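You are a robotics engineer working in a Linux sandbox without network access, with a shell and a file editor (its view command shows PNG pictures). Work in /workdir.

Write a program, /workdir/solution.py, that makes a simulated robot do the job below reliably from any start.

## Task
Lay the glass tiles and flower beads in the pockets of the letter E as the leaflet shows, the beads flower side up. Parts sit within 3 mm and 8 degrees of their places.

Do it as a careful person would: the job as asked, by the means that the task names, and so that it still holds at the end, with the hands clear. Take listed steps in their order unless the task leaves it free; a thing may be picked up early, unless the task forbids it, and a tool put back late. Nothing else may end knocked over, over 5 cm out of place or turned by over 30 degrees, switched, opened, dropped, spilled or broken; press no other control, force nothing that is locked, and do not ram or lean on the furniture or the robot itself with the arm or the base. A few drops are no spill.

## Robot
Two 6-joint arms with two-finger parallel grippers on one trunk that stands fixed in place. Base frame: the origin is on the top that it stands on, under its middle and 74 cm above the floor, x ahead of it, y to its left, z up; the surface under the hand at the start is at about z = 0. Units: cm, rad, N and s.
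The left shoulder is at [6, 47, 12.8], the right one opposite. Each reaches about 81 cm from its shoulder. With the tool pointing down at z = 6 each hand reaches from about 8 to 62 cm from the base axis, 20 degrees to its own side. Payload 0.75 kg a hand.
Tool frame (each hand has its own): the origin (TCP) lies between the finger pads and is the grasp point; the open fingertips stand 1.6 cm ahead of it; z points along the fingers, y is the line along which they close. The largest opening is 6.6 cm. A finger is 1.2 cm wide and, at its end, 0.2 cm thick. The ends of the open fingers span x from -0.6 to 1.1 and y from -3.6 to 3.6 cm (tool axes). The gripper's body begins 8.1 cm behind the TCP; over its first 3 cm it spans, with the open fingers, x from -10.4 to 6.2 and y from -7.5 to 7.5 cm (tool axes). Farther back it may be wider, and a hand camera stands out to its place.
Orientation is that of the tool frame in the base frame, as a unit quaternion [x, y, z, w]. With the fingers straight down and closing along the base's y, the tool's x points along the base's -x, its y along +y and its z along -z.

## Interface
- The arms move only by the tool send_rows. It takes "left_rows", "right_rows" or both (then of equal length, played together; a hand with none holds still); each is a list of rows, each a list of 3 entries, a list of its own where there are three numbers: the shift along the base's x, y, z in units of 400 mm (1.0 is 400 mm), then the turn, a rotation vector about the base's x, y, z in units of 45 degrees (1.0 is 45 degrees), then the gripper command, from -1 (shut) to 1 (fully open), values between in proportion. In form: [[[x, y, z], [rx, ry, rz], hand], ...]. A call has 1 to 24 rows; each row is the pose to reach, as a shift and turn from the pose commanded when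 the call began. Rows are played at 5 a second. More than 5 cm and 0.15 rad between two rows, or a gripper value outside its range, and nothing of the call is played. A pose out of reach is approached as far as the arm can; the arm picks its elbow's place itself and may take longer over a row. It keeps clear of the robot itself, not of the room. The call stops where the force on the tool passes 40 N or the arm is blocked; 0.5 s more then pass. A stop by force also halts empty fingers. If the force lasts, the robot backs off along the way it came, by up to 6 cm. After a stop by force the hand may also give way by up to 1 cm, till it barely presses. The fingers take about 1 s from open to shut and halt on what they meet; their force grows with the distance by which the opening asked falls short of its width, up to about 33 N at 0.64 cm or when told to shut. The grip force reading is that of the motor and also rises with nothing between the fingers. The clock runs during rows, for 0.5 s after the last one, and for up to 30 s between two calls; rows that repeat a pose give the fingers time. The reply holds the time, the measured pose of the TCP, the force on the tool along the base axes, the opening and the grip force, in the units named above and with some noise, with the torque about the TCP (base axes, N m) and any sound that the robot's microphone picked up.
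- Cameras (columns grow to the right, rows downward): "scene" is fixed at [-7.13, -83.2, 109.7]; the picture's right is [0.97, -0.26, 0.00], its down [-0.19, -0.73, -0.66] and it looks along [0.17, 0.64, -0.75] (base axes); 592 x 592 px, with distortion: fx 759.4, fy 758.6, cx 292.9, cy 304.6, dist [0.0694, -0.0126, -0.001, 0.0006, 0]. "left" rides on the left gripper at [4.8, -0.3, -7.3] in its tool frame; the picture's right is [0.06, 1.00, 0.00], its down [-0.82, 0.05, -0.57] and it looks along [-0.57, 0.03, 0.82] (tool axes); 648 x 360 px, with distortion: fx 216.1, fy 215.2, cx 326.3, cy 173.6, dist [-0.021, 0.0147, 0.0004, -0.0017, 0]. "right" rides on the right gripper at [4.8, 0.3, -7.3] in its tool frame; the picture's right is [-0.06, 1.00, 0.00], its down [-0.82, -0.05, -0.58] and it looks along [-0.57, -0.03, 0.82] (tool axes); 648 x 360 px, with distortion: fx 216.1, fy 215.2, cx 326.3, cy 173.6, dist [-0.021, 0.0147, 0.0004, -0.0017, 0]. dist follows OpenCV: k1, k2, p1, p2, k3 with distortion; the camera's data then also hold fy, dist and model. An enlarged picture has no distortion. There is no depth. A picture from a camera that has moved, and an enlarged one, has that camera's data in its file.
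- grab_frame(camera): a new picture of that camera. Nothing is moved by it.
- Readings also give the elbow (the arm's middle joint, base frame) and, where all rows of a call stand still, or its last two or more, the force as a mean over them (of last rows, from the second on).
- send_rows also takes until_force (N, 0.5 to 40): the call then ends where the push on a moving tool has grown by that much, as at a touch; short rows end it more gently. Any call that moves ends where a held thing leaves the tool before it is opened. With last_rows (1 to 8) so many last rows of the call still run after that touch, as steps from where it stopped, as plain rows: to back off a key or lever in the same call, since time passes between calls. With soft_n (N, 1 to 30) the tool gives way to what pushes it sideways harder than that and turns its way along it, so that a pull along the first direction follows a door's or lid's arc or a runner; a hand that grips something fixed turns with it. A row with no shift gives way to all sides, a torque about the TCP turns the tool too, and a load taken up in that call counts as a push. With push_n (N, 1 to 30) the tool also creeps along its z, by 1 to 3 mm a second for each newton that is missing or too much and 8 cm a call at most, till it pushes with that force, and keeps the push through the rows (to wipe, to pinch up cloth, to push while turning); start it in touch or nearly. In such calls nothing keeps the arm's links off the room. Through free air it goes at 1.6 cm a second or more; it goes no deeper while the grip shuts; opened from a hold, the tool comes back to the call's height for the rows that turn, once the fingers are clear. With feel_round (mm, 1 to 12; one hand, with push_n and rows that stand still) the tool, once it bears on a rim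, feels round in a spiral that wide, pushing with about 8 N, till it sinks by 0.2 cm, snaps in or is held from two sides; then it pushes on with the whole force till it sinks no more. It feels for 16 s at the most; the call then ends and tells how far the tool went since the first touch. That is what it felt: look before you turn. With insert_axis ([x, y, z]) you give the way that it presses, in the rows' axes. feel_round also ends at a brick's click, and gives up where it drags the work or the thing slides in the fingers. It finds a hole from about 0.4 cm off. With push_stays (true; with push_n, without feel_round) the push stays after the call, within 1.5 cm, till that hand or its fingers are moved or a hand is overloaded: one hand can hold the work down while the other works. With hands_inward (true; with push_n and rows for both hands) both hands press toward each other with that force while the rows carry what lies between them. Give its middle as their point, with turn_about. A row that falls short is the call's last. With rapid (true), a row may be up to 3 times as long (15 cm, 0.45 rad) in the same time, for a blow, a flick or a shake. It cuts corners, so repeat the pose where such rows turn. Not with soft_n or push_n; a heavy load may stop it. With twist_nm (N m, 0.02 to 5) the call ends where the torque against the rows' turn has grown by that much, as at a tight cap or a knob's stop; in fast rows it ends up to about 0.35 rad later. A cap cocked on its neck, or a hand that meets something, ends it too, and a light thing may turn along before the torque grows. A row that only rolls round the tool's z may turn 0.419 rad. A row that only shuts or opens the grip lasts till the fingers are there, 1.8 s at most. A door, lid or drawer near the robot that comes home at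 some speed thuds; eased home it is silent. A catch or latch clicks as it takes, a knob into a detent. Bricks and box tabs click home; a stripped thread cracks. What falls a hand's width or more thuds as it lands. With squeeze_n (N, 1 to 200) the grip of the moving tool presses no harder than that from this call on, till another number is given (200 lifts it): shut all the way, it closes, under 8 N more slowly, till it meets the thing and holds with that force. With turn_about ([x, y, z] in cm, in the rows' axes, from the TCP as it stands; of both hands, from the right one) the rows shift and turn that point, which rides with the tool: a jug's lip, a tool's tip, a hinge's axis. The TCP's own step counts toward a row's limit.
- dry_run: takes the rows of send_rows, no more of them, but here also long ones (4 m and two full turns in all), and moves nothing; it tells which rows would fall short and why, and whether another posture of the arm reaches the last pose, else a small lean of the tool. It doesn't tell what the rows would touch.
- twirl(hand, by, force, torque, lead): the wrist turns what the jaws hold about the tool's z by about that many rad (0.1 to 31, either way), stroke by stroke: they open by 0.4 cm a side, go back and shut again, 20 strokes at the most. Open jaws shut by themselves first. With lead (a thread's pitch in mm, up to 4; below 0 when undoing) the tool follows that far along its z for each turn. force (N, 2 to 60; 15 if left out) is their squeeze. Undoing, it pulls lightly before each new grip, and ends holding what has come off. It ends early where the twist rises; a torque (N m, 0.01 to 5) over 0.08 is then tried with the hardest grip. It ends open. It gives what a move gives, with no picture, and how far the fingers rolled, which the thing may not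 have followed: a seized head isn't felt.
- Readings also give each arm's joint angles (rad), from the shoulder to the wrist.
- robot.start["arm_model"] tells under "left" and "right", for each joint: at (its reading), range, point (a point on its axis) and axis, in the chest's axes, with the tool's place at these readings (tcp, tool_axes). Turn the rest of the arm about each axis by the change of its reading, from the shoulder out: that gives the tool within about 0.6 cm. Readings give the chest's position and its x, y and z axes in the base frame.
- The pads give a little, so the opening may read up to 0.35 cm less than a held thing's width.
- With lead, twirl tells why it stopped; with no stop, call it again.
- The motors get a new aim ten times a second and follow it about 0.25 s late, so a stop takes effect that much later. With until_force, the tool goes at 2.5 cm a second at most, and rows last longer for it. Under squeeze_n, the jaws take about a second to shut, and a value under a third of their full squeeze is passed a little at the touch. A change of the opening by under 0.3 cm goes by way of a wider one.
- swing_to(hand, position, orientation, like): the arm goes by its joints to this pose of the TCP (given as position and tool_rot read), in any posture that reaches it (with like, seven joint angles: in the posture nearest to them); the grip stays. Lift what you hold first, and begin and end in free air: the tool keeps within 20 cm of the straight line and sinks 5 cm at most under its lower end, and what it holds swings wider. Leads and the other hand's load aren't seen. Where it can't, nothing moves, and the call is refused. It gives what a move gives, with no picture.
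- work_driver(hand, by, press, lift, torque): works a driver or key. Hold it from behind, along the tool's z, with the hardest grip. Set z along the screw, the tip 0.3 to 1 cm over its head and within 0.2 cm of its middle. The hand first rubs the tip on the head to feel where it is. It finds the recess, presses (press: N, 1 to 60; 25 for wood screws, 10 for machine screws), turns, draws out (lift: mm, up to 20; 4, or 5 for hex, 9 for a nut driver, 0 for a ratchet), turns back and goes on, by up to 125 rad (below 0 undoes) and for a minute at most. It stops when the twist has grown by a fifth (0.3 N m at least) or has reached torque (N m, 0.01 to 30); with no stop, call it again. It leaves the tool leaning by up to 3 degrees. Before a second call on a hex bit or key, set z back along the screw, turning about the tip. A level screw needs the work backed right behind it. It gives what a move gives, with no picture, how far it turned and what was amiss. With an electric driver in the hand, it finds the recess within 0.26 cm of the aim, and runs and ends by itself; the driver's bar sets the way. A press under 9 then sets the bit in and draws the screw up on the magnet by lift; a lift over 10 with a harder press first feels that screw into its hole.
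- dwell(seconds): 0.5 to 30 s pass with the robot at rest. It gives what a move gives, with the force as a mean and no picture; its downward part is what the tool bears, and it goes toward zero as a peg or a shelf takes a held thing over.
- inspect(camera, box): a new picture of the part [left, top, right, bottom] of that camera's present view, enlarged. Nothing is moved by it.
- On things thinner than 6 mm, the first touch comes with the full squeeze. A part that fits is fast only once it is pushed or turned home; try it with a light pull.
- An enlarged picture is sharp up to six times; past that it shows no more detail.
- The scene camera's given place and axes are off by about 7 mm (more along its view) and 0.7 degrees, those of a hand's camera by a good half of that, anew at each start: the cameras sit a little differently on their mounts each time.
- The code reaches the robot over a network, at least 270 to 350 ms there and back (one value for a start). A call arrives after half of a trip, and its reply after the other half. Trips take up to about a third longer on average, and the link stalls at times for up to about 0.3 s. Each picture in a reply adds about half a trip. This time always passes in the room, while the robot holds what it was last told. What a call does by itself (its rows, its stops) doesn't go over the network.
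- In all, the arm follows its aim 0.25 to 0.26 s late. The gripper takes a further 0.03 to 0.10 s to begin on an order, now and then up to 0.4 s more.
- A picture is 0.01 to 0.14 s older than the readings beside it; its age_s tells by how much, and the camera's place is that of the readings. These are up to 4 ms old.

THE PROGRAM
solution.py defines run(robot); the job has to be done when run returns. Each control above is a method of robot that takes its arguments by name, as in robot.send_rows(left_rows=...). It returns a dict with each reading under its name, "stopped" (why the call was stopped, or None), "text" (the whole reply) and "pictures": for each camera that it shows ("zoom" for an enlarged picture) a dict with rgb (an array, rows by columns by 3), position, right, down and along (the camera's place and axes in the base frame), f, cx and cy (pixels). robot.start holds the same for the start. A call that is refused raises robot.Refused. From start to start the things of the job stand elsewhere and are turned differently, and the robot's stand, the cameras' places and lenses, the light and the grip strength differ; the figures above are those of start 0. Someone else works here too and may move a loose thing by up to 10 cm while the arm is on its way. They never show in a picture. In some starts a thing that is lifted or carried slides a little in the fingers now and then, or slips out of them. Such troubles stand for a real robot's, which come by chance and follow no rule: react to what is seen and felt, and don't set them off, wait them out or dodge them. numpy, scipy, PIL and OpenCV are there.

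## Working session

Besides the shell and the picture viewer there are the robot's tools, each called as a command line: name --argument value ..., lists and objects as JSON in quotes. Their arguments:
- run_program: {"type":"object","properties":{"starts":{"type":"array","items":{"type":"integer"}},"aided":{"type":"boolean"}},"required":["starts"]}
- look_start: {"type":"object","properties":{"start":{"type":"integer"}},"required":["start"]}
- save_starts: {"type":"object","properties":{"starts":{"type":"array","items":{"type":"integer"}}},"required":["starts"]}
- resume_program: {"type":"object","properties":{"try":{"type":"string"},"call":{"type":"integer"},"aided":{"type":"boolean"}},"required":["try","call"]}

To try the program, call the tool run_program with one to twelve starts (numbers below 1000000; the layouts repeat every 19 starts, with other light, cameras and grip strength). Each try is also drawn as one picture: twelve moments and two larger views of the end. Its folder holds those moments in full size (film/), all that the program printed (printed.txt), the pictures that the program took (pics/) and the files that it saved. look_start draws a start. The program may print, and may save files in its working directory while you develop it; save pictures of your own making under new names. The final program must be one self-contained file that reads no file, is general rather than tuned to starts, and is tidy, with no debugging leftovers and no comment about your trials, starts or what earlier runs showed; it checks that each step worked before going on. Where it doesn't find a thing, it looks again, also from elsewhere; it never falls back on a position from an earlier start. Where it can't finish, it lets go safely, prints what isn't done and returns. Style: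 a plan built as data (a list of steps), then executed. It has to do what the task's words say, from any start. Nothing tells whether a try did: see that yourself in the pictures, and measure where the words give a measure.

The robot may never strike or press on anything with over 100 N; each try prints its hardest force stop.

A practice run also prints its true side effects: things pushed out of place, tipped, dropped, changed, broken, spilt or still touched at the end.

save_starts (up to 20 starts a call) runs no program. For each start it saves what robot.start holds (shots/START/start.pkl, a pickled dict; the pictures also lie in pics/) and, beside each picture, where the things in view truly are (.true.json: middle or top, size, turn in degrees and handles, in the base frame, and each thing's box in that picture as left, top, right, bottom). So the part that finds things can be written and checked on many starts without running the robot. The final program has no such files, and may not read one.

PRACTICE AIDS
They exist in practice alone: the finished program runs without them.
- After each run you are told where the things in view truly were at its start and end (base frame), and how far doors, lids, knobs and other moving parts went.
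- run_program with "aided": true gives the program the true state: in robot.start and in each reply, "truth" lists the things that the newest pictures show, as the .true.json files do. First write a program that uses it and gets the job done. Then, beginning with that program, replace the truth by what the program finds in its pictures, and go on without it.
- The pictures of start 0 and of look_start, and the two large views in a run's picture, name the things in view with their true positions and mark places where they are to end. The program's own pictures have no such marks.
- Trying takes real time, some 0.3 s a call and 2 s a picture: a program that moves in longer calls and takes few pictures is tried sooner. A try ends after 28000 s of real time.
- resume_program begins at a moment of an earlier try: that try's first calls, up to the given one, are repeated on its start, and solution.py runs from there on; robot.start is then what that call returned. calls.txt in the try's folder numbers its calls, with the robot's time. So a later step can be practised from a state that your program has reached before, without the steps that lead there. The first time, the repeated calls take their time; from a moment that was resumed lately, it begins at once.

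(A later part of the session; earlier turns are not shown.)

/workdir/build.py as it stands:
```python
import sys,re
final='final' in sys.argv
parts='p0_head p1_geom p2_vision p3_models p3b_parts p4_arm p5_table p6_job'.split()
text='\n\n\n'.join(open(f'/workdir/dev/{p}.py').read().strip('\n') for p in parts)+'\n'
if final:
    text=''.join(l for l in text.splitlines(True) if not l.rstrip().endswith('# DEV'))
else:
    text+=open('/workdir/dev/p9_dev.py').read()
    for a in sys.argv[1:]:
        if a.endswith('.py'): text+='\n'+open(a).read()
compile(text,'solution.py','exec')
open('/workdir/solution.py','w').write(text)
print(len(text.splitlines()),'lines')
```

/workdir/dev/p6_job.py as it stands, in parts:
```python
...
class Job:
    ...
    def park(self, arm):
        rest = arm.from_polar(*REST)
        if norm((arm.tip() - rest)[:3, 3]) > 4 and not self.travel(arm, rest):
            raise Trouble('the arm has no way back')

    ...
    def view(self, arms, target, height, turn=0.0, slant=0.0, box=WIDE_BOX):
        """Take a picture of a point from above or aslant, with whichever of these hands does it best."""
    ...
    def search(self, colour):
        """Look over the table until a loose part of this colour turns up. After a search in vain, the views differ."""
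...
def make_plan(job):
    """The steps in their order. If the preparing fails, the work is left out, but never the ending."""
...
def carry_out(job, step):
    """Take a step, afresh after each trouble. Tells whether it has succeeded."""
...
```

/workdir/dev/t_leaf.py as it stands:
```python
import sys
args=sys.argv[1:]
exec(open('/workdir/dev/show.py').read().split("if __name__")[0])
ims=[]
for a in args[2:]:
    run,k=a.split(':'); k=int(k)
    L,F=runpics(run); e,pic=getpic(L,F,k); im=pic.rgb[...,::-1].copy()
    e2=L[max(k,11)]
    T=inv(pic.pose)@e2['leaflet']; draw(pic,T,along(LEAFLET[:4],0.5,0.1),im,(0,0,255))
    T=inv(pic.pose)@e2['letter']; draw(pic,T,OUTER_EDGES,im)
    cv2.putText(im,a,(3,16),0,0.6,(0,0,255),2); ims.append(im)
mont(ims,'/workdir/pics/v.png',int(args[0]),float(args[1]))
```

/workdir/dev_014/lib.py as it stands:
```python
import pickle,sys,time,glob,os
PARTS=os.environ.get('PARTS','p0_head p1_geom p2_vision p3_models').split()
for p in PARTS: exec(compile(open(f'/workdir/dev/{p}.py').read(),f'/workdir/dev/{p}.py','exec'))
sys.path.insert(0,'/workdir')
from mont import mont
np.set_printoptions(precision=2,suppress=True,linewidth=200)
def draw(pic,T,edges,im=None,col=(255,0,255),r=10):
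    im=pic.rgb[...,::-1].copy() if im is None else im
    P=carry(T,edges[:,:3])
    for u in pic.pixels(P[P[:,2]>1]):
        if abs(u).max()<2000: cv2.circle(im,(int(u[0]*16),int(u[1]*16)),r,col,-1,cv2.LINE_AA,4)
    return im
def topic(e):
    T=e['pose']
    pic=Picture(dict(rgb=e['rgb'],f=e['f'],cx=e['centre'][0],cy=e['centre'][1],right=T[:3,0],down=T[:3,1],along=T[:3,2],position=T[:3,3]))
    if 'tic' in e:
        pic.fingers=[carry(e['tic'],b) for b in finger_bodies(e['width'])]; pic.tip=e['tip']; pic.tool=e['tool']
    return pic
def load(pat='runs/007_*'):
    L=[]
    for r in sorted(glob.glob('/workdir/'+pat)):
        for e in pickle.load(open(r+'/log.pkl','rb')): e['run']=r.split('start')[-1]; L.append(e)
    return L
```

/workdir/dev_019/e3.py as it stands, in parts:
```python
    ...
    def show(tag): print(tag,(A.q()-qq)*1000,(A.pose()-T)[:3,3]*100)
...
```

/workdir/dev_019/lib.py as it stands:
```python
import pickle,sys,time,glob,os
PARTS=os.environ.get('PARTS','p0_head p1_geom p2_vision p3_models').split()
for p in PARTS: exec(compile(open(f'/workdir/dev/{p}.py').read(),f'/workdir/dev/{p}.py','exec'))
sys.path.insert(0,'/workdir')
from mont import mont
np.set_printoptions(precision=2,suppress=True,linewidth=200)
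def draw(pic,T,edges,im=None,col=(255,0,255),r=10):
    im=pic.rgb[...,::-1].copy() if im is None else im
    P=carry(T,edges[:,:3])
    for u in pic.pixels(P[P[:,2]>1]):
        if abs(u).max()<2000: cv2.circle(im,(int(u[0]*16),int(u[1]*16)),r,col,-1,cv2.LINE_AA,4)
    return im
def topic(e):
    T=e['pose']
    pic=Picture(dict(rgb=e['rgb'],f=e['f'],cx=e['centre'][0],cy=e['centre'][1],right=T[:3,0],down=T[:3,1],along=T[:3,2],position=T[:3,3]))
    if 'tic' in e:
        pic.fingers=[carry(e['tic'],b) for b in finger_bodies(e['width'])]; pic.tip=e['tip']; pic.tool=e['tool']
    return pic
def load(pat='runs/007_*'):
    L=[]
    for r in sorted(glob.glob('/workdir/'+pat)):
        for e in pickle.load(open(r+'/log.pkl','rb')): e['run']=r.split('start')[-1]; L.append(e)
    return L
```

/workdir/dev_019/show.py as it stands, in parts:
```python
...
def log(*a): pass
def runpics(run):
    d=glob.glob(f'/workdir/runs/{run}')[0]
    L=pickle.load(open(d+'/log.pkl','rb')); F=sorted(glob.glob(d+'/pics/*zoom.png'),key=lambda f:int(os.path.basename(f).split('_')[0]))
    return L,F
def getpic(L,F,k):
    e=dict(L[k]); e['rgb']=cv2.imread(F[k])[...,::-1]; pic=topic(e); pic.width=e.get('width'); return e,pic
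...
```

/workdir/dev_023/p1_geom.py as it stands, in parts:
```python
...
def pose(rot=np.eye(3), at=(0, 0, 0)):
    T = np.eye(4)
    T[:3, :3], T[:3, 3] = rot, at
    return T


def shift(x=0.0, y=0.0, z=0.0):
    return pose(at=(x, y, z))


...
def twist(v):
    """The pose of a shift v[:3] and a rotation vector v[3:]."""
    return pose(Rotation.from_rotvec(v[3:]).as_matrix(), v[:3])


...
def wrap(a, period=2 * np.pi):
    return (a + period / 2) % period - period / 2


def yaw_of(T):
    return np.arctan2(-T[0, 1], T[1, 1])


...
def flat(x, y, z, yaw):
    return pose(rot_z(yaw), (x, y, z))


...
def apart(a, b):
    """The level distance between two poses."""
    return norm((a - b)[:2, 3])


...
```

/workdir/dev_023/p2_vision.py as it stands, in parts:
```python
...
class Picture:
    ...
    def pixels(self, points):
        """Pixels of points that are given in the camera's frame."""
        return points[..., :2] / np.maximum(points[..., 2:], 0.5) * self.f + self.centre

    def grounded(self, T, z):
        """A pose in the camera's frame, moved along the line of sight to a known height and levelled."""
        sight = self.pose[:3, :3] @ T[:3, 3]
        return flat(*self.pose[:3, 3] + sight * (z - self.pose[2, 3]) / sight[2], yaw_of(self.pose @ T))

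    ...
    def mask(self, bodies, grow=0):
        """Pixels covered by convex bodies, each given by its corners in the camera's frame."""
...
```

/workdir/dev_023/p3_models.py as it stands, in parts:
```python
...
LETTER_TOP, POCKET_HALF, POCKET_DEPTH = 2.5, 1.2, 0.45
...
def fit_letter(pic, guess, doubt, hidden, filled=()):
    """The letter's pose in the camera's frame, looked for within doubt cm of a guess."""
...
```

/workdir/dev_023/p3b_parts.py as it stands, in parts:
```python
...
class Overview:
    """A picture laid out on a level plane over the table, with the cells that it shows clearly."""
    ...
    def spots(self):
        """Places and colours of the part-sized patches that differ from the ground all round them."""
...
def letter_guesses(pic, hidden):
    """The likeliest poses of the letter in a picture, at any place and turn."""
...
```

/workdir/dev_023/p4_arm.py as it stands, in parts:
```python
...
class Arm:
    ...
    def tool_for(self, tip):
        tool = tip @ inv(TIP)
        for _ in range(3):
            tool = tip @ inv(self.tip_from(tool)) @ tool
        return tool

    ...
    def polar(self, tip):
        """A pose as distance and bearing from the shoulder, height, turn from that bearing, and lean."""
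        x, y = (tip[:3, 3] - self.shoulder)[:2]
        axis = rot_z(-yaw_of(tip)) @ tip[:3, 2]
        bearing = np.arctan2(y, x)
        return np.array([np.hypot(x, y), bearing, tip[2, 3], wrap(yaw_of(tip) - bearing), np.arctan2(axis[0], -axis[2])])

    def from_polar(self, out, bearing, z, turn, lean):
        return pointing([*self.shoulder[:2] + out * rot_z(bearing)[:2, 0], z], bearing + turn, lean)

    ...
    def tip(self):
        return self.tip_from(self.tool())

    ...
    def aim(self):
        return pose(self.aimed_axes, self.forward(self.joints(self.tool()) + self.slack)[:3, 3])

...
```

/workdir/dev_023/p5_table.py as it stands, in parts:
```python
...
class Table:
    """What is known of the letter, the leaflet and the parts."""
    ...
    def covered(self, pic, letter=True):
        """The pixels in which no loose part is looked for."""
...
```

```bash
cd /workdir && awk '$1>500 && $1<530' runs/024_start6040/log.txt | grep -v " step \| went \|still\|MISS\|  letter" | cut -c1-160 | head -16; grep "NOTE search" runs/024_start6040/log.txt | head -20 | cut -c1-60 | tr '\n' ';' | sed 's/NOTE search green//g; s/  */ /g'; echo; grep "NOTE search" runs/024_start1007/log.txt | head -22 | cut -c1-60 | tr '\n' ';' | sed 's/NOTE search green//g; s/  */ /g'; python3 dev/t_leaf.py 2 1.0 024_start6040:10 024_start6040:0
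```

```text
 507.7 p109   gone white [ 13.13 -18.78]
 507.7 p109 choose (6, 2) green [[0.7]]
 511.1 p110   part green green [0.73 0.65 0.46 0.38] [ -4.02  -2.96  -0.07  -0.26   0.05 -37.55] at [  2.98 -24.87  -0.01] 0.10
 511.1 p110   outlined 0.73 1.00
 514.9 p110 pick right green [  2.98 -24.87  -0.01] [22.32  1.71  0.67  0.78  0.21] 0.50 3.70 
 514.9 p111   part green green [0.89 0.87] [-0.01 -1.03  0.02 -0.06 -0.01  0.16] at [  3.04 -24.79  -0.  ] 0.17
 514.9 p111   outlined 0.89 1.00
 518.0 p112   part green green [1.   0.96] [-0.26 -0.14 -0.27  0.03 -0.06 -0.06] at [  3.07 -24.79  -0.03] 0.16
 518.0 p112   outlined 1.00 1.00
 518.0 p112   grip miss [-0.35 -1.72  0.  ]
 519.8 p112   shut 2.09 [-0.65 -0.   -6.73 -0.   11.99 -0.  ]
 521.1 p113   held 2.09 1.00 0.94 [ 0.44 -0.02  0.7   0.01 -0.03 -0.05]
 521.1 p113   grip height [-0.08 -0.02 -6.14  0.   11.96 -0.05]
 526.4 p113 drop (6, 2) [57.78  0.95  2.65  0.63  0.21] 0.07 3.70
 202.6 p49 [22. 12. 0.]; 211.3 p51 [22. 35. 0.]; 215.3 p52 [ 22. -12. 0.]; 221.7 p53 [ 22. -35. 0.]; 225.0 p54 [36. 12. 0.]; 231.3 p56 [36. 35. 0.]; 235.2 p57 [ 36. -12. 0.]; 241.1 p58 [ 36. -35. 0.]; 244.4 p59 [ 6. 12. 0.]; 251.1 p61 [ 6. 35. 0.]; 254.6 p62 [ 6. -12. 0.]; 263.2 p63 [ 6. -35. 0.]; 266.1 p64 [50. 12. 0.]; 273.8 p66 [50. 35. 0.]; 277.4 p67 [ 50. -12. 0.]; 284.1 p68 [ 50. -35. 0.]; 287.2 p69 [ 6.19 -7.06 0. ]; 292.1 p71 [ 9.75 26.45 0. ]; 301.4 p72 [10.36 5.32 0. ]; 304.4 p73 [13.65 34.86 0. ];
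 239.9 p61 [ 6.58 -11.73 0. ]; 249.9 p63 [ 6.58 -11.73 0. ]; 256.6 p64 [ 6.58 -11.73 0. ]; 265.7 p65 [22. 12. 0.]; 274.2 p66 [22. 35. 0.]; 277.8 p68 [ 22. -12. 0.]; 285.5 p69 [ 22. -35. 0.]; 289.1 p70 [36. 12. 0.]; 295.9 p71 [36. 35. 0.]; 299.4 p73 [ 36. -12. 0.]; 306.8 p74 [ 36. -35. 0.]; 310.4 p75 [ 6. 12. 0.]; 317.2 p76 [ 6. 35. 0.]; 320.4 p78 [ 6. -12. 0.]; 330.1 p79 [ 6. -35. 0.]; 333.2 p80 [50. 12. 0.]; 341.1 p81 [50. 35. 0.]; 344.4 p83 [ 50. -12. 0.]; 352.0 p84 [ 50. -35. 0.]; 355.2 p85 [ 8.03 15.16 0. ]; 362.6 p86 [12.44 23.07 0. ]; 365.4 p88 [18.33 5.98 0. ];
```

View /workdir/pics/v.png

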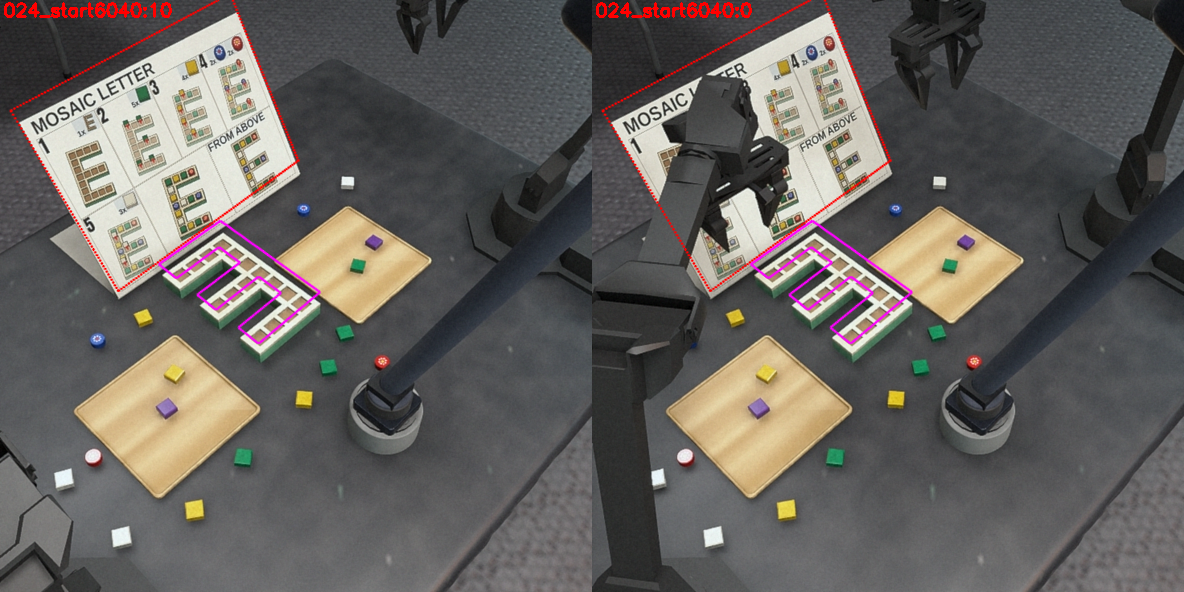

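```bash
cd /workdir && grep "NOTE search" runs/024_start6040/log.txt | sed -n 21,34p | cut -c1-60 | tr '\n' ';' | sed 's/NOTE search green//g; s/  */ /g'; python3 dev/show.py 024_start6040 2 0.9 64 87 109 110
```

```text
 307.8 p74 [ 23.05 -24.32 0. ]; 314.5 p76 [22.89 20.4 0. ]; 322.0 p77 [24.63 30.87 0. ]; 324.7 p78 [25.11 35.3 0. ]; 327.0 p79 [26.56 15.89 0. ]; 330.3 p81 [ 35.75 -32.27 0. ]; 337.5 p82 [ 37. -22.67 0. ]; 340.1 p83 [38.06 11.85 0. ]; 347.6 p84 [39.62 19.1 0. ]; 351.2 p86 [43.01 24.25 0. ]; 462.2 p101 [30.55 -1.48 0. ]; 475.1 p103 [30.55 -1.48 0. ]; 480.1 p104 [30.55 -1.48 0. ]; 487.3 p105 [17.58 7.95 0. ];
```

View /workdir/pics/v.png

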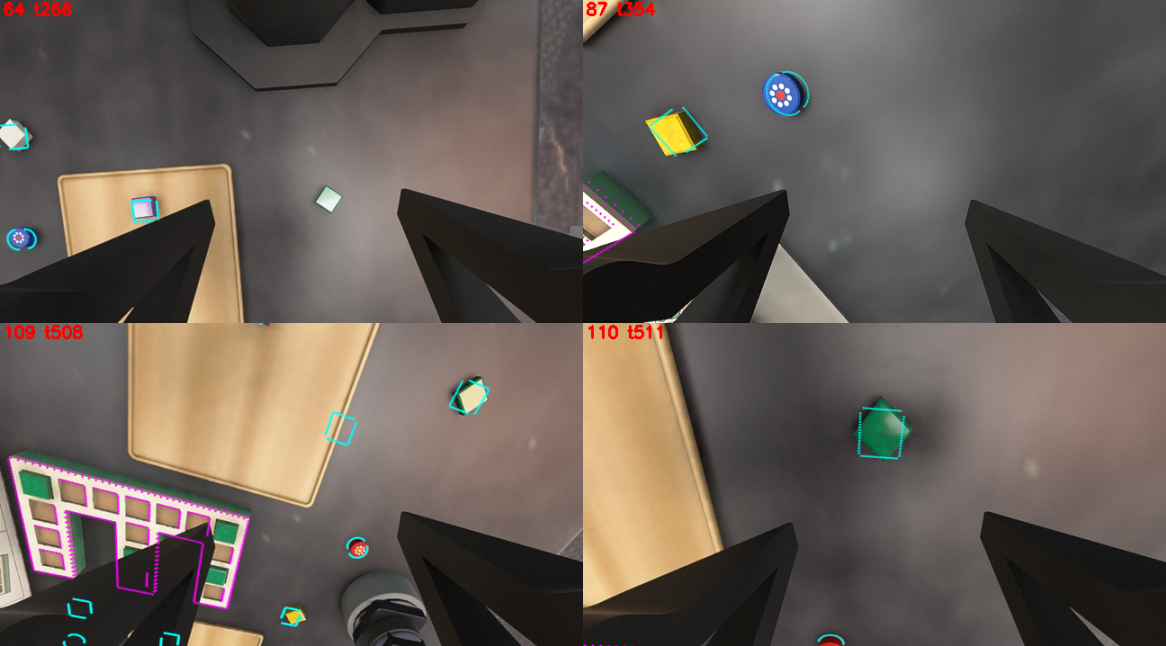

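```bash
cd /workdir && cat > dev/t_serr.py <<'E'
exec(open('/workdir/dev/show.py').read().split("if __name__")[0])
import re
rows=[]
for d in sorted(glob.glob('/workdir/runs/0[12][0-9]_*')):
    if not os.path.exists(d+'/log.txt') or not os.path.exists(d+'/log.pkl'): continue
    t=open(d+'/log.txt').read()
    m=re.search(r'scene letter (\d+) (\S+) \[([^\]]*)\]',t); l=re.search(r'leaflet (\d+) (\S+) ',t)
    if not m: continue
    s=int(d.split('start')[-1]); v=np.array(m[3].split(),float)
    L=pickle.load(open(d+'/log.pkl','rb'))
    if any(r[0]==s for r in rows): continue
    rows.append((s,s%19,L[0]['pose'][:3,3].round(),round(L[0]['f']),round(norm(v[:2])/10,1),v[5],m[2],l[1],l[2]))
for r in sorted(rows,key=lambda r:(r[1],r[0])): print(*r)
E
python3 dev/t_serr.py; ls shots | tr '\n' ' '
```

```text
19 0 [-7. 54. 92.] 553 1.1 -1.88 0.99 130 0.76
1007 0 [-16. -90. 100.] 760 3.5 0.17 0.94 135 0.77
20 1 [-3. 17. 96.] 613 1.9 -0.67 1.00 206 1.00
1008 1 [-4. 10. 96.] 658 1.2 1.23 0.99 139 0.79
2 2 [-18. -51.  69.] 562 1.4 -0.29 0.83 205 1.00
40 2 [ 10. -11. 103.] 564 0.3 -0.51 1.00 205 1.00
59 2 [-17.  47.  74.] 628 2.7 -0.37 0.85 129 0.72
22 3 [-49. -61. 100.] 775 0.6 -0.16 0.85 206 1.00
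1010 3 [ 10.   2. 111.] 554 0.4 -0.51 1.00 169 1.00
4 4 [ -4.   1. 106.] 609 0.7 -0.0 1.00 206 1.00
1011 4 [-40. -54.  62.] 750 2.0 -0.9 0.87 197 0.96
24 5 [-28.  50.  93.] 595 3.5 0.29 0.93 172 0.88
1012 5 [-22.   5. 143.] 708 1.5 -0.5 1.00 206 1.00
6 6 [ -4.  -7. 104.] 533 2.3 1.29 1.00 198 1.00
25 6 [-15.  56. 119.] 750 1.8 -0.11 0.94 170 1.00
1013 6 [-9. 35. 90.] 525 1.0 1.09 1.00 174 1.00
26 7 [-2. 47. 87.] 538 1.7 -0.7 1.00 189 1.00
1014 7 [-21.  70. 108.] 780 0.5 -0.36 0.91 175 0.93
27 8 [-24.  62. 118.] 765 2.2 -0.71 0.97 144 0.84
46 8 [  0.   2. 103.] 593 2.3 -0.13 1.00 163 0.79
28 9 [-38. -62.  76.] 784 1.3 0.33 0.86 176 0.85
2004 9 [-17. -25. 142.] 780 3.0 0.54 1.00 158 0.96
10 10 [ 8. 91. 50.] 706 0.5 -0.78 0.93 77 0.51
29 10 [-21. -55.  33.] 710 1.4 -0.46 0.96 53 0.95
3012 10 [-40. -76.  62.] 805 4.0 -0.03 0.89 103 0.50
11 11 [-25.  52.  74.] 736 1.7 1.32 0.83 177 1.00
49 11 [-17.  70. 113.] 805 1.2 -0.02 0.93 199 1.00
31 12 [ -9.  24. 139.] 805 0.6 -1.39 1.00 206 1.00
4021 12 [ -9.  16. 140.] 805 2.9 -0.81 1.00 206 1.00
13 13 [-27.  70. 116.] 805 2.1 1.33 0.92 169 0.82
32 13 [-10.  29.  98.] 629 1.2 0.78 1.00 167 1.00
51 13 [ -9.  14. 100.] 624 1.2 1.05 1.00 179 0.87
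14 14 [ -7.  -4. 105.] 641 0.3 -0.33 1.00 133 1.00
33 14 [-30.  55. 114.] 805 3.0 0.75 0.93 172 1.00
52 14 [-20.  57. 118.] 805 0.5 -0.89 0.95 175 1.00
34 15 [-30.  65.  39.] 618 3.7 -1.08 0.91 136 0.66
5031 15 [-30. -72. 106.] 795 2.7 -0.38 0.86 93 0.45
16 16 [-36. -13. 132.] 805 1.9 -1.41 0.94 187 1.00
35 16 [-28. -54.  76.] 666 0.9 -1.18 0.83 146 0.71
54 16 [-28. -62.  65.] 728 1.5 -0.72 0.86 180 0.87
36 17 [-34.  62.  65.] 744 1.5 -0.49 0.85 162 0.84
6040 17 [-26.  45.  87.] 717 2.2 -0.29 0.86 139 0.67
18 18 [  3.  16. 106.] 661 1.1 0.05 1.00 100 0.76
37 18 [ 14.   8. 108.] 592 1.0 -0.1 1.00 130 1.00
0 1 10 11 12 13 14 15 16 17 18 2 20 3 4 5 6 7 8 9 
```

```bash
cd /workdir && cat > dev/t_scorr.py <<'E'
exec(open('/workdir/dev/show.py').read().split("if __name__")[0])
import re
from multiprocessing import Pool
def one(d):
    t=open(d+'/log.txt').read()
    m=re.search(r'p(\d+) scene letter (\d+) (\S+) \[([^\]]*)\]',t)
    if not m: return None
    k=int(m[1]); L,F=runpics(os.path.basename(d)); e,pic=getpic(L,F,k)
    pic.pose=L[0]['pose'].copy()
    picks=np.array([np.array(x.split(),float)[:2] for x in re.findall(r'pick \w+ \w+ \[([^\]]*)\]',t)])
    hidden=pic.mask([])
    fits=[fit_letter(pic, inv(pic.pose) @ g, 1.0, hidden) for g in letter_guesses(pic, hidden)]
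    fit=max(fits,key=lambda f:f.found*f.share)
    letter=e['letter']; seen=pic.grounded(fit.pose,LETTER_TOP); cam=pic.pose[:3,3]
    a,b=seen[:3,3]-cam, letter[:3,3]-cam
    ax=np.cross(a,b)/norm(a)/norm(b)
    out=[]
    raw=pic.pose.copy()
    R=shift(*cam)@twist(np.r_[0,0,0,ax])@shift(*-cam)
    pic.pose=R@raw; s2=pic.grounded(fit.pose,LETTER_TOP); dy=wrap(yaw_of(letter)-yaw_of(s2))
    R2=letter@flat(0,0,0,dy)@inv(letter)@R
    for E in (np.eye(4),shift(*(letter-seen)[:2,3]),R,R2):
        pic.pose=E@raw
        tb=Table(); tb.letter=letter; tb.leaflet=L[k+1]['leaflet']
        sp=np.array([xy for xy,c in Overview(pic,0.9,0.25,tb.covered(pic)).spots() if c!='white'])
        dist=norm(sp[:,None]-picks[None],axis=-1).min(1); dist=np.sort(dist[dist<5.5])[:max(len(dist)-4,1)]
        out+=[np.median(dist),dist.max()]
    return os.path.basename(d),round(fit.share,2),round(norm(ax),3),np.array(out).round(1)
D=[d for d in sorted(glob.glob('/workdir/runs/02[034]_*'))]
R=[r for r in Pool(8).map(one,D) if r]
for r in R: print(*r)
print(np.mean([r[3] for r in R],0))
E
nproc; time python3 dev/t_scorr.py
```

```text
2
numpy/_core/fromnumeric.py:3860: RuntimeWarning: Mean of empty slice.
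  return _methods._mean(a, axis=axis, dtype=dtype,
numpy/_core/_methods.py:144: RuntimeWarning: invalid value encountered in scalar divide
  ret = ret.dtype.type(ret / rcount)
multiprocessing.pool.RemoteTraceback: 
"""
Traceback (most recent call last):
  File "/workdir/dev/t_scorr.py", line 27, in one
    out+=[np.median(dist),dist.max()]
                          ~~~~~~~~^^
ValueError: zero-size array to reduction operation maximum which has no identity
"""

The above exception was the direct cause of the following exception:

Traceback (most recent call last):
  File "/workdir/dev/t_scorr.py", line 30, in <module>
    R=[r for r in Pool(8).map(one,D) if r]
                  ~~~~~~~~~~~^^^^^^^
ValueError: zero-size array to reduction operation maximum which has no identity

real	0m37.620s
user	1m7.132s
sys	0m2.840s
```

```bash
cd /workdir && sed -i 's/out+=\[np.median(dist),dist.max()\]/out+=[np.median(dist),dist.max()] if len(dist) else [np.nan]*2/; s/Pool(8)/Pool(2)/; s/np.mean(\[r\[3\]/np.nanmean([r[3]/' dev/t_scorr.py && time python3 dev/t_scorr.py 2>&1 | grep -v Warn
```

```text
multiprocessing.pool.RemoteTraceback: 
"""
Traceback (most recent call last):
  File "/workdir/dev/t_scorr.py", line 26, in one
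    dist=norm(sp[:,None]-picks[None],axis=-1).min(1); dist=np.sort(dist[dist<5.5])[:max(len(dist)-4,1)]
              ~~~~~~~~~~^~~~~~~~~~~~
ValueError: operands could not be broadcast together with shapes (0,1) (1,18,2) 
"""

The above exception was the direct cause of the following exception:

Traceback (most recent call last):
  File "/workdir/dev/t_scorr.py", line 30, in <module>
    R=[r for r in Pool(2).map(one,D) if r]
                  ~~~~~~~~~~~^^^^^^^
ValueError: operands could not be broadcast together with shapes (0,1) (1,18,2) 
real	0m37.708s
user	1m4.307s
sys	0m2.163s
```

```bash
cd /workdir && sed -i "s/if c!='white'\])/if c!='white']).reshape(-1,2)/" dev/t_scorr.py && time python3 dev/t_scorr.py 2>&1 | grep -v Warn
```

```text
020_start19 0.99 0.009 [0.9 1.4 0.4 0.6 0.2 0.6 0.6 1. ]
020_start20 1.0 0.018 [1.8 2.  0.2 0.3 0.2 0.3 0.3 0.4]
020_start22 0.85 0.004 [0.5 0.8 0.2 0.5 0.2 0.6 0.2 0.6]
020_start24 0.93 0.025 [3.1 3.7 0.5 0.7 0.2 0.2 0.2 0.3]
020_start25 0.94 0.011 [1.7 2.1 0.3 0.6 0.3 0.5 0.3 0.5]
020_start26 1.0 0.015 [1.6 1.9 0.2 0.5 0.2 0.6 0.4 0.5]
023_start28 0.86 0.009 [1.7 1.8 0.7 1.1 0.7 0.9 0.5 0.9]
023_start29 0.2 0.338 [0.2 0.4 nan nan nan nan nan nan]
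023_start31 1.0 0.004 [0.7 1.  0.6 0.8 0.5 0.8 0.2 0.4]
023_start34 0.91 0.017 [3.1 3.5 0.6 0.8 0.6 0.7 0.5 0.7]
023_start36 0.85 0.008 [1.3 1.7 0.4 0.5 0.3 0.5 0.3 0.4]
023_start37 1.0 0.009 [0.8 1.1 0.2 0.3 0.2 0.3 0.3 0.3]
023_start46 1.0 0.021 [2.3 2.7 0.3 0.5 0.2 0.2 0.2 0.3]
023_start49 0.93 0.008 [0.8 1.3 0.6 0.6 0.5 0.7 0.5 0.8]
023_start51 1.0 0.011 [1.1 1.6 0.5 0.6 0.4 0.6 0.6 0.9]
023_start52 0.96 0.004 [0.6 0.8 0.2 0.3 0.2 0.3 0.4 0.6]
023_start54 0.86 0.009 [1.3 2.8 0.6 1.4 0.2 0.5 0.5 0.7]
023_start59 0.85 0.023 [2.7 3.4 0.7 0.9 0.2 0.4 0.7 1.1]
024_start1007 0.93 0.016 [3.3 4.3 0.3 0.7 0.2 0.3 0.2 0.3]
024_start1008 0.99 0.012 [1.5 1.7 0.4 0.7 0.4 0.5 0.3 0.5]
024_start1010 1.0 0.003 [0.4 0.6 0.2 0.4 0.2 0.4 0.3 0.4]
024_start1011 0.87 0.014 [1.6 2.  0.5 0.5 0.5 0.9 0.4 0.8]
024_start1012 1.0 0.01 [1.3 1.6 0.4 0.6 0.4 0.6 0.2 0.4]
024_start1013 1.0 0.008 [1.  1.6 0.2 0.7 0.2 0.6 0.3 0.4]
024_start1014 0.91 0.003 [0.6 0.8 0.2 0.8 0.3 0.8 0.4 0.8]
024_start2004 1.0 0.019 [3.  3.2 0.4 0.6 0.3 0.6 0.3 0.5]
024_start3012 0.89 0.016 [3.7 4.7 0.9 1.3 0.6 1.1 0.4 0.9]
024_start4021 1.0 0.02 [2.6 3.1 0.5 0.9 0.5 0.8 0.4 0.6]
024_start5031 0.86 0.015 [2.3 2.5 0.4 0.8 0.2 0.4 0.3 0.5]
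024_start6040 0.86 0.015 [1.6 2.1 0.8 1.2 0.5 0.6 0.5 0.6]
[1.64 2.07 0.43 0.7  0.33 0.56 0.37 0.59]
real	0m39.214s
user	1m5.067s
sys	0m2.290s
```

```bash
cd /workdir && cat > dev/t_scorr2.py <<'E'
exec(open('/workdir/dev/show.py').read().split("if __name__")[0])
import re
from multiprocessing import Pool
def one(d):
    t=open(d+'/log.txt').read()
    m=re.search(r'p(\d+) scene letter (\d+) (\S+) \[([^\]]*)\]',t)
    if not m: return None
    k=int(m[1]); L,F=runpics(os.path.basename(d)); e,pic=getpic(L,F,k)
    raw=L[0]['pose'].copy(); hidden=pic.mask([]); letter=e['letter']; cam=raw[:3,3]
    rng=np.random.default_rng(1); out=[]
    ref=fit_letter(pic,inv(raw)@letter@twist(np.array(m[4].split(),float)/[10,10,10,57.3,57.3,57.3]),1.0,hidden)
    b=letter[:3,3]-cam; a=raw[:3,:3]@ref.pose[:3,3]; ax=np.cross(a,b)/norm(a)/norm(b)
    good=shift(*cam)@twist(np.r_[0,0,0,ax])@shift(*-cam)@raw
    t0=time.time()
    for ang in (0,2.1,4.2,1):
        pic.pose=good@twist([0,0,0,0.036*np.cos(ang),0.036*np.sin(ang),0.015])
        fit=fit_letter(pic,inv(pic.pose)@letter,8.0,hidden)
        out+=[(round(float(apart(pic.grounded(ref.pose,2.5),letter)),1),round(float(fit.share),2),round(float(norm(pic.pixels(fit.pose[:3,3])-pic.pixels(ref.pose[:3,3]))),1))]
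    return os.path.basename(d),round(ref.share,2),out,round((time.time()-t0)/4,1)
D=[d for d in sorted(glob.glob('/workdir/runs/02[034]_*'))]
R=[r for r in Pool(2).map(one,D) if r]
for r in R: print(*r)
E
time python3 dev/t_scorr2.py 2>&1 | grep -v Warn
```

```text
020_start19 0.99 [(5.2, 0.99, 0.0), (4.0, 0.99, 0.0), (3.9, 0.99, 0.0), (4.2, 0.99, 0.0)] 0.1
020_start20 1.0 [(3.9, 1.0, 0.0), (3.7, 0.99, 0.0), (3.7, 1.0, 0.0), (3.7, 1.0, 0.0)] 0.1
020_start22 0.85 [(7.8, 0.85, 0.0), (6.0, 0.85, 0.0), (6.5, 0.85, 0.0), (6.3, 0.85, 0.0)] 0.1
020_start24 0.93 [(5.9, 0.93, 0.0), (4.5, 0.95, 0.0), (4.1, 0.95, 0.0), (4.7, 0.94, 0.0)] 0.1
020_start25 0.94 [(6.3, 0.96, 0.0), (5.2, 0.94, 0.0), (5.2, 0.94, 0.0), (5.4, 0.95, 0.0)] 0.1
020_start26 1.0 [(4.6, 1.0, 0.0), (3.7, 1.0, 0.0), (3.7, 1.0, 0.0), (3.9, 1.0, 0.0)] 0.1
023_start28 0.86 [(6.5, 0.86, 0.0), (4.7, 0.86, 0.0), (4.7, 0.86, 0.0), (4.9, 0.86, 0.0)] 0.1
023_start29 0.96 [(11.2, 0.64, 2.4), (5.3, 0.96, 0.0), (5.1, 0.96, 0.0), (6.3, 0.96, 0.0)] 0.1
023_start31 1.0 [(5.7, 1.0, 0.0), (5.3, 1.0, 0.0), (5.2, 1.0, 0.0), (5.4, 1.0, 0.0)] 0.1
023_start34 0.91 [(10.6, 0.5, 0.5), (5.5, 0.9, 0.0), (5.4, 0.9, 0.0), (6.1, 0.9, 0.0)] 0.1
023_start36 0.85 [(7.7, 0.85, 0.0), (4.8, 0.85, 0.0), (4.4, 0.85, 0.0), (5.2, 0.85, 0.0)] 0.1
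023_start37 1.0 [(4.0, 1.0, 0.0), (4.1, 1.0, 0.0), (3.7, 1.0, 0.0), (4.1, 1.0, 0.0)] 0.1
023_start46 1.0 [(4.2, 0.99, 0.0), (3.9, 1.0, 0.0), (3.7, 1.0, 0.0), (4.0, 0.99, 0.0)] 0.1
023_start49 0.93 [(6.5, 0.93, 0.0), (5.3, 0.93, 0.0), (5.1, 0.93, 0.0), (5.5, 0.93, 0.0)] 0.1
023_start51 1.0 [(3.8, 1.0, 0.0), (3.8, 1.0, 0.0), (3.9, 1.0, 0.0), (3.8, 1.0, 0.0)] 0.1
023_start52 0.96 [(6.6, 0.97, 0.0), (5.4, 0.95, 0.0), (5.2, 0.95, 0.0), (5.6, 0.96, 0.0)] 0.1
023_start54 0.86 [(6.1, 0.86, 0.0), (4.2, 0.86, 0.0), (4.4, 0.86, 0.0), (4.5, 0.86, 0.0)] 0.1
023_start59 0.85 [(5.8, 0.85, 0.0), (4.1, 0.85, 0.0), (3.8, 0.85, 0.0), (4.3, 0.85, 0.0)] 0.1
024_start1007 0.93 [(7.7, 0.93, 0.0), (5.9, 0.94, 0.0), (6.3, 0.94, 0.0), (6.3, 0.93, 0.0)] 0.1
024_start1008 0.99 [(4.0, 0.99, 0.0), (3.7, 0.99, 0.0), (3.6, 0.99, 0.0), (3.8, 0.99, 0.0)] 0.1
024_start1010 1.0 [(3.7, 1.0, 0.0), (4.3, 1.0, 0.0), (4.2, 1.0, 0.0), (4.1, 1.0, 0.0)] 0.1
024_start1011 0.87 [(7.2, 0.87, 0.0), (4.7, 0.86, 0.0), (4.6, 0.86, 0.0), (5.0, 0.86, 0.0)] 0.1
024_start1012 1.0 [(5.7, 1.0, 0.0), (5.6, 1.0, 0.0), (5.3, 1.0, 0.0), (5.6, 1.0, 0.0)] 0.1
024_start1013 1.0 [(4.7, 1.0, 0.0), (3.9, 1.0, 0.0), (3.8, 1.0, 0.0), (4.1, 1.0, 0.0)] 0.1
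024_start1014 0.91 [(6.7, 0.91, 0.0), (5.1, 0.91, 0.0), (5.0, 0.91, 0.0), (5.3, 0.91, 0.0)] 0.1
024_start2004 1.0 [(5.7, 1.0, 0.0), (5.5, 1.0, 0.0), (5.1, 1.0, 0.0), (5.6, 1.0, 0.0)] 0.1
024_start3012 0.89 [(11.1, 0.9, 0.0), (6.1, 0.89, 0.0), (6.0, 0.89, 0.0), (6.9, 0.9, 0.0)] 0.1
024_start4021 1.0 [(5.6, 1.0, 0.0), (5.4, 1.0, 0.0), (5.2, 1.0, 0.0), (5.4, 1.0, 0.0)] 0.1
024_start5031 0.86 [(7.2, 0.86, 0.0), (5.5, 0.86, 0.0), (5.6, 0.86, 0.0), (5.8, 0.86, 0.0)] 0.1
024_start6040 0.86 [(5.6, 0.86, 0.0), (4.3, 0.86, 0.0), (4.1, 0.86, 0.0), (4.5, 0.86, 0.0)] 0.1
real	0m10.344s
user	0m17.703s
sys	0m1.446s
```

```bash
cd /workdir && cat > dev/probe_sh2.py <<'E'
def real_run(robot):
    import re
    job = Job(robot)
    for step in make_plan(job):
        if step.stage == 'prepare' and step.action != job.take_stock:
            carry_out(job, step)
    for arm in job.arms:
        for lean, ahead in ((0, 6),):
            pic = job.view([arm], job.table.letter[:3, 3] + [ahead, 0, 0], 22, -arm.sign, lean, [0, 0, 648, 360])
            log('LEAFVIEW', arm.side, arm.polar(arm.tip()))
    if abs(job.table.letter[0, 3] - 30.7) > 0.8 or abs(job.table.letter[1, 3] + 1.6) > 0.8: return
    arm = job.arms[1]; job.park(arm); arm.errors = np.zeros(12); out = []
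    def limit(bearing, z, turn, lean, opening):
        arm.opening = opening
        def first(radii):
            tips = [arm.from_polar(25, bearing, 12, turn, lean), arm.from_polar(20, bearing, z, turn, lean)] + [arm.from_polar(x, bearing, z, turn, lean) for x in radii]
            try: t = robot.dry_run(**arm.rows(arm.aim(), [arm.tool_for(T) for T in tips]))['text']
            except robot.Refused as x: t = 'row 1: ' + str(x)
            m = re.search(r'\(row (\d+): ([^;]*)', t)
            k = int(m[1]) if m else 25
            return ([25, 20] + list(radii) + [0])[k - 1], m[2][:12] if m else ''
        r, why = first(np.r_[np.arange(14, 12.9, -0.5), np.linspace(12.6, 9.0, 19)])
        log('LIMIT', bearing, z, turn, np.degrees(lean), opening, r, why)
    for opening in (0.0, 3.7, 6.6):
        for bearing in (1.42, 0.8):
            limit(bearing, 0.7, 0.0, np.radians(-32), opening)
    for lean in (-22, -28, -38, -45):
        limit(1.42, 0.7, 0.0, np.radians(lean), 3.7)
    for bearing in (0.0, 0.4, 1.1, 1.57, 1.9, -0.5):
        limit(bearing, 0.7, 0.0, np.radians(-32), 3.7)
    for z in (0.3, 1.2, 1.8, 3.1, 5.8, 9.0):
        limit(1.42, z, 0.0, np.radians(-32), 3.7)
    for turn in (-0.6, -0.4, -0.2, 0.2, 0.4, 0.6):
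        limit(1.42, 0.7, turn, np.radians(-32), 3.7)
E
python3 build.py dev/probe_sh2.py
```

```text
1860 lines
```

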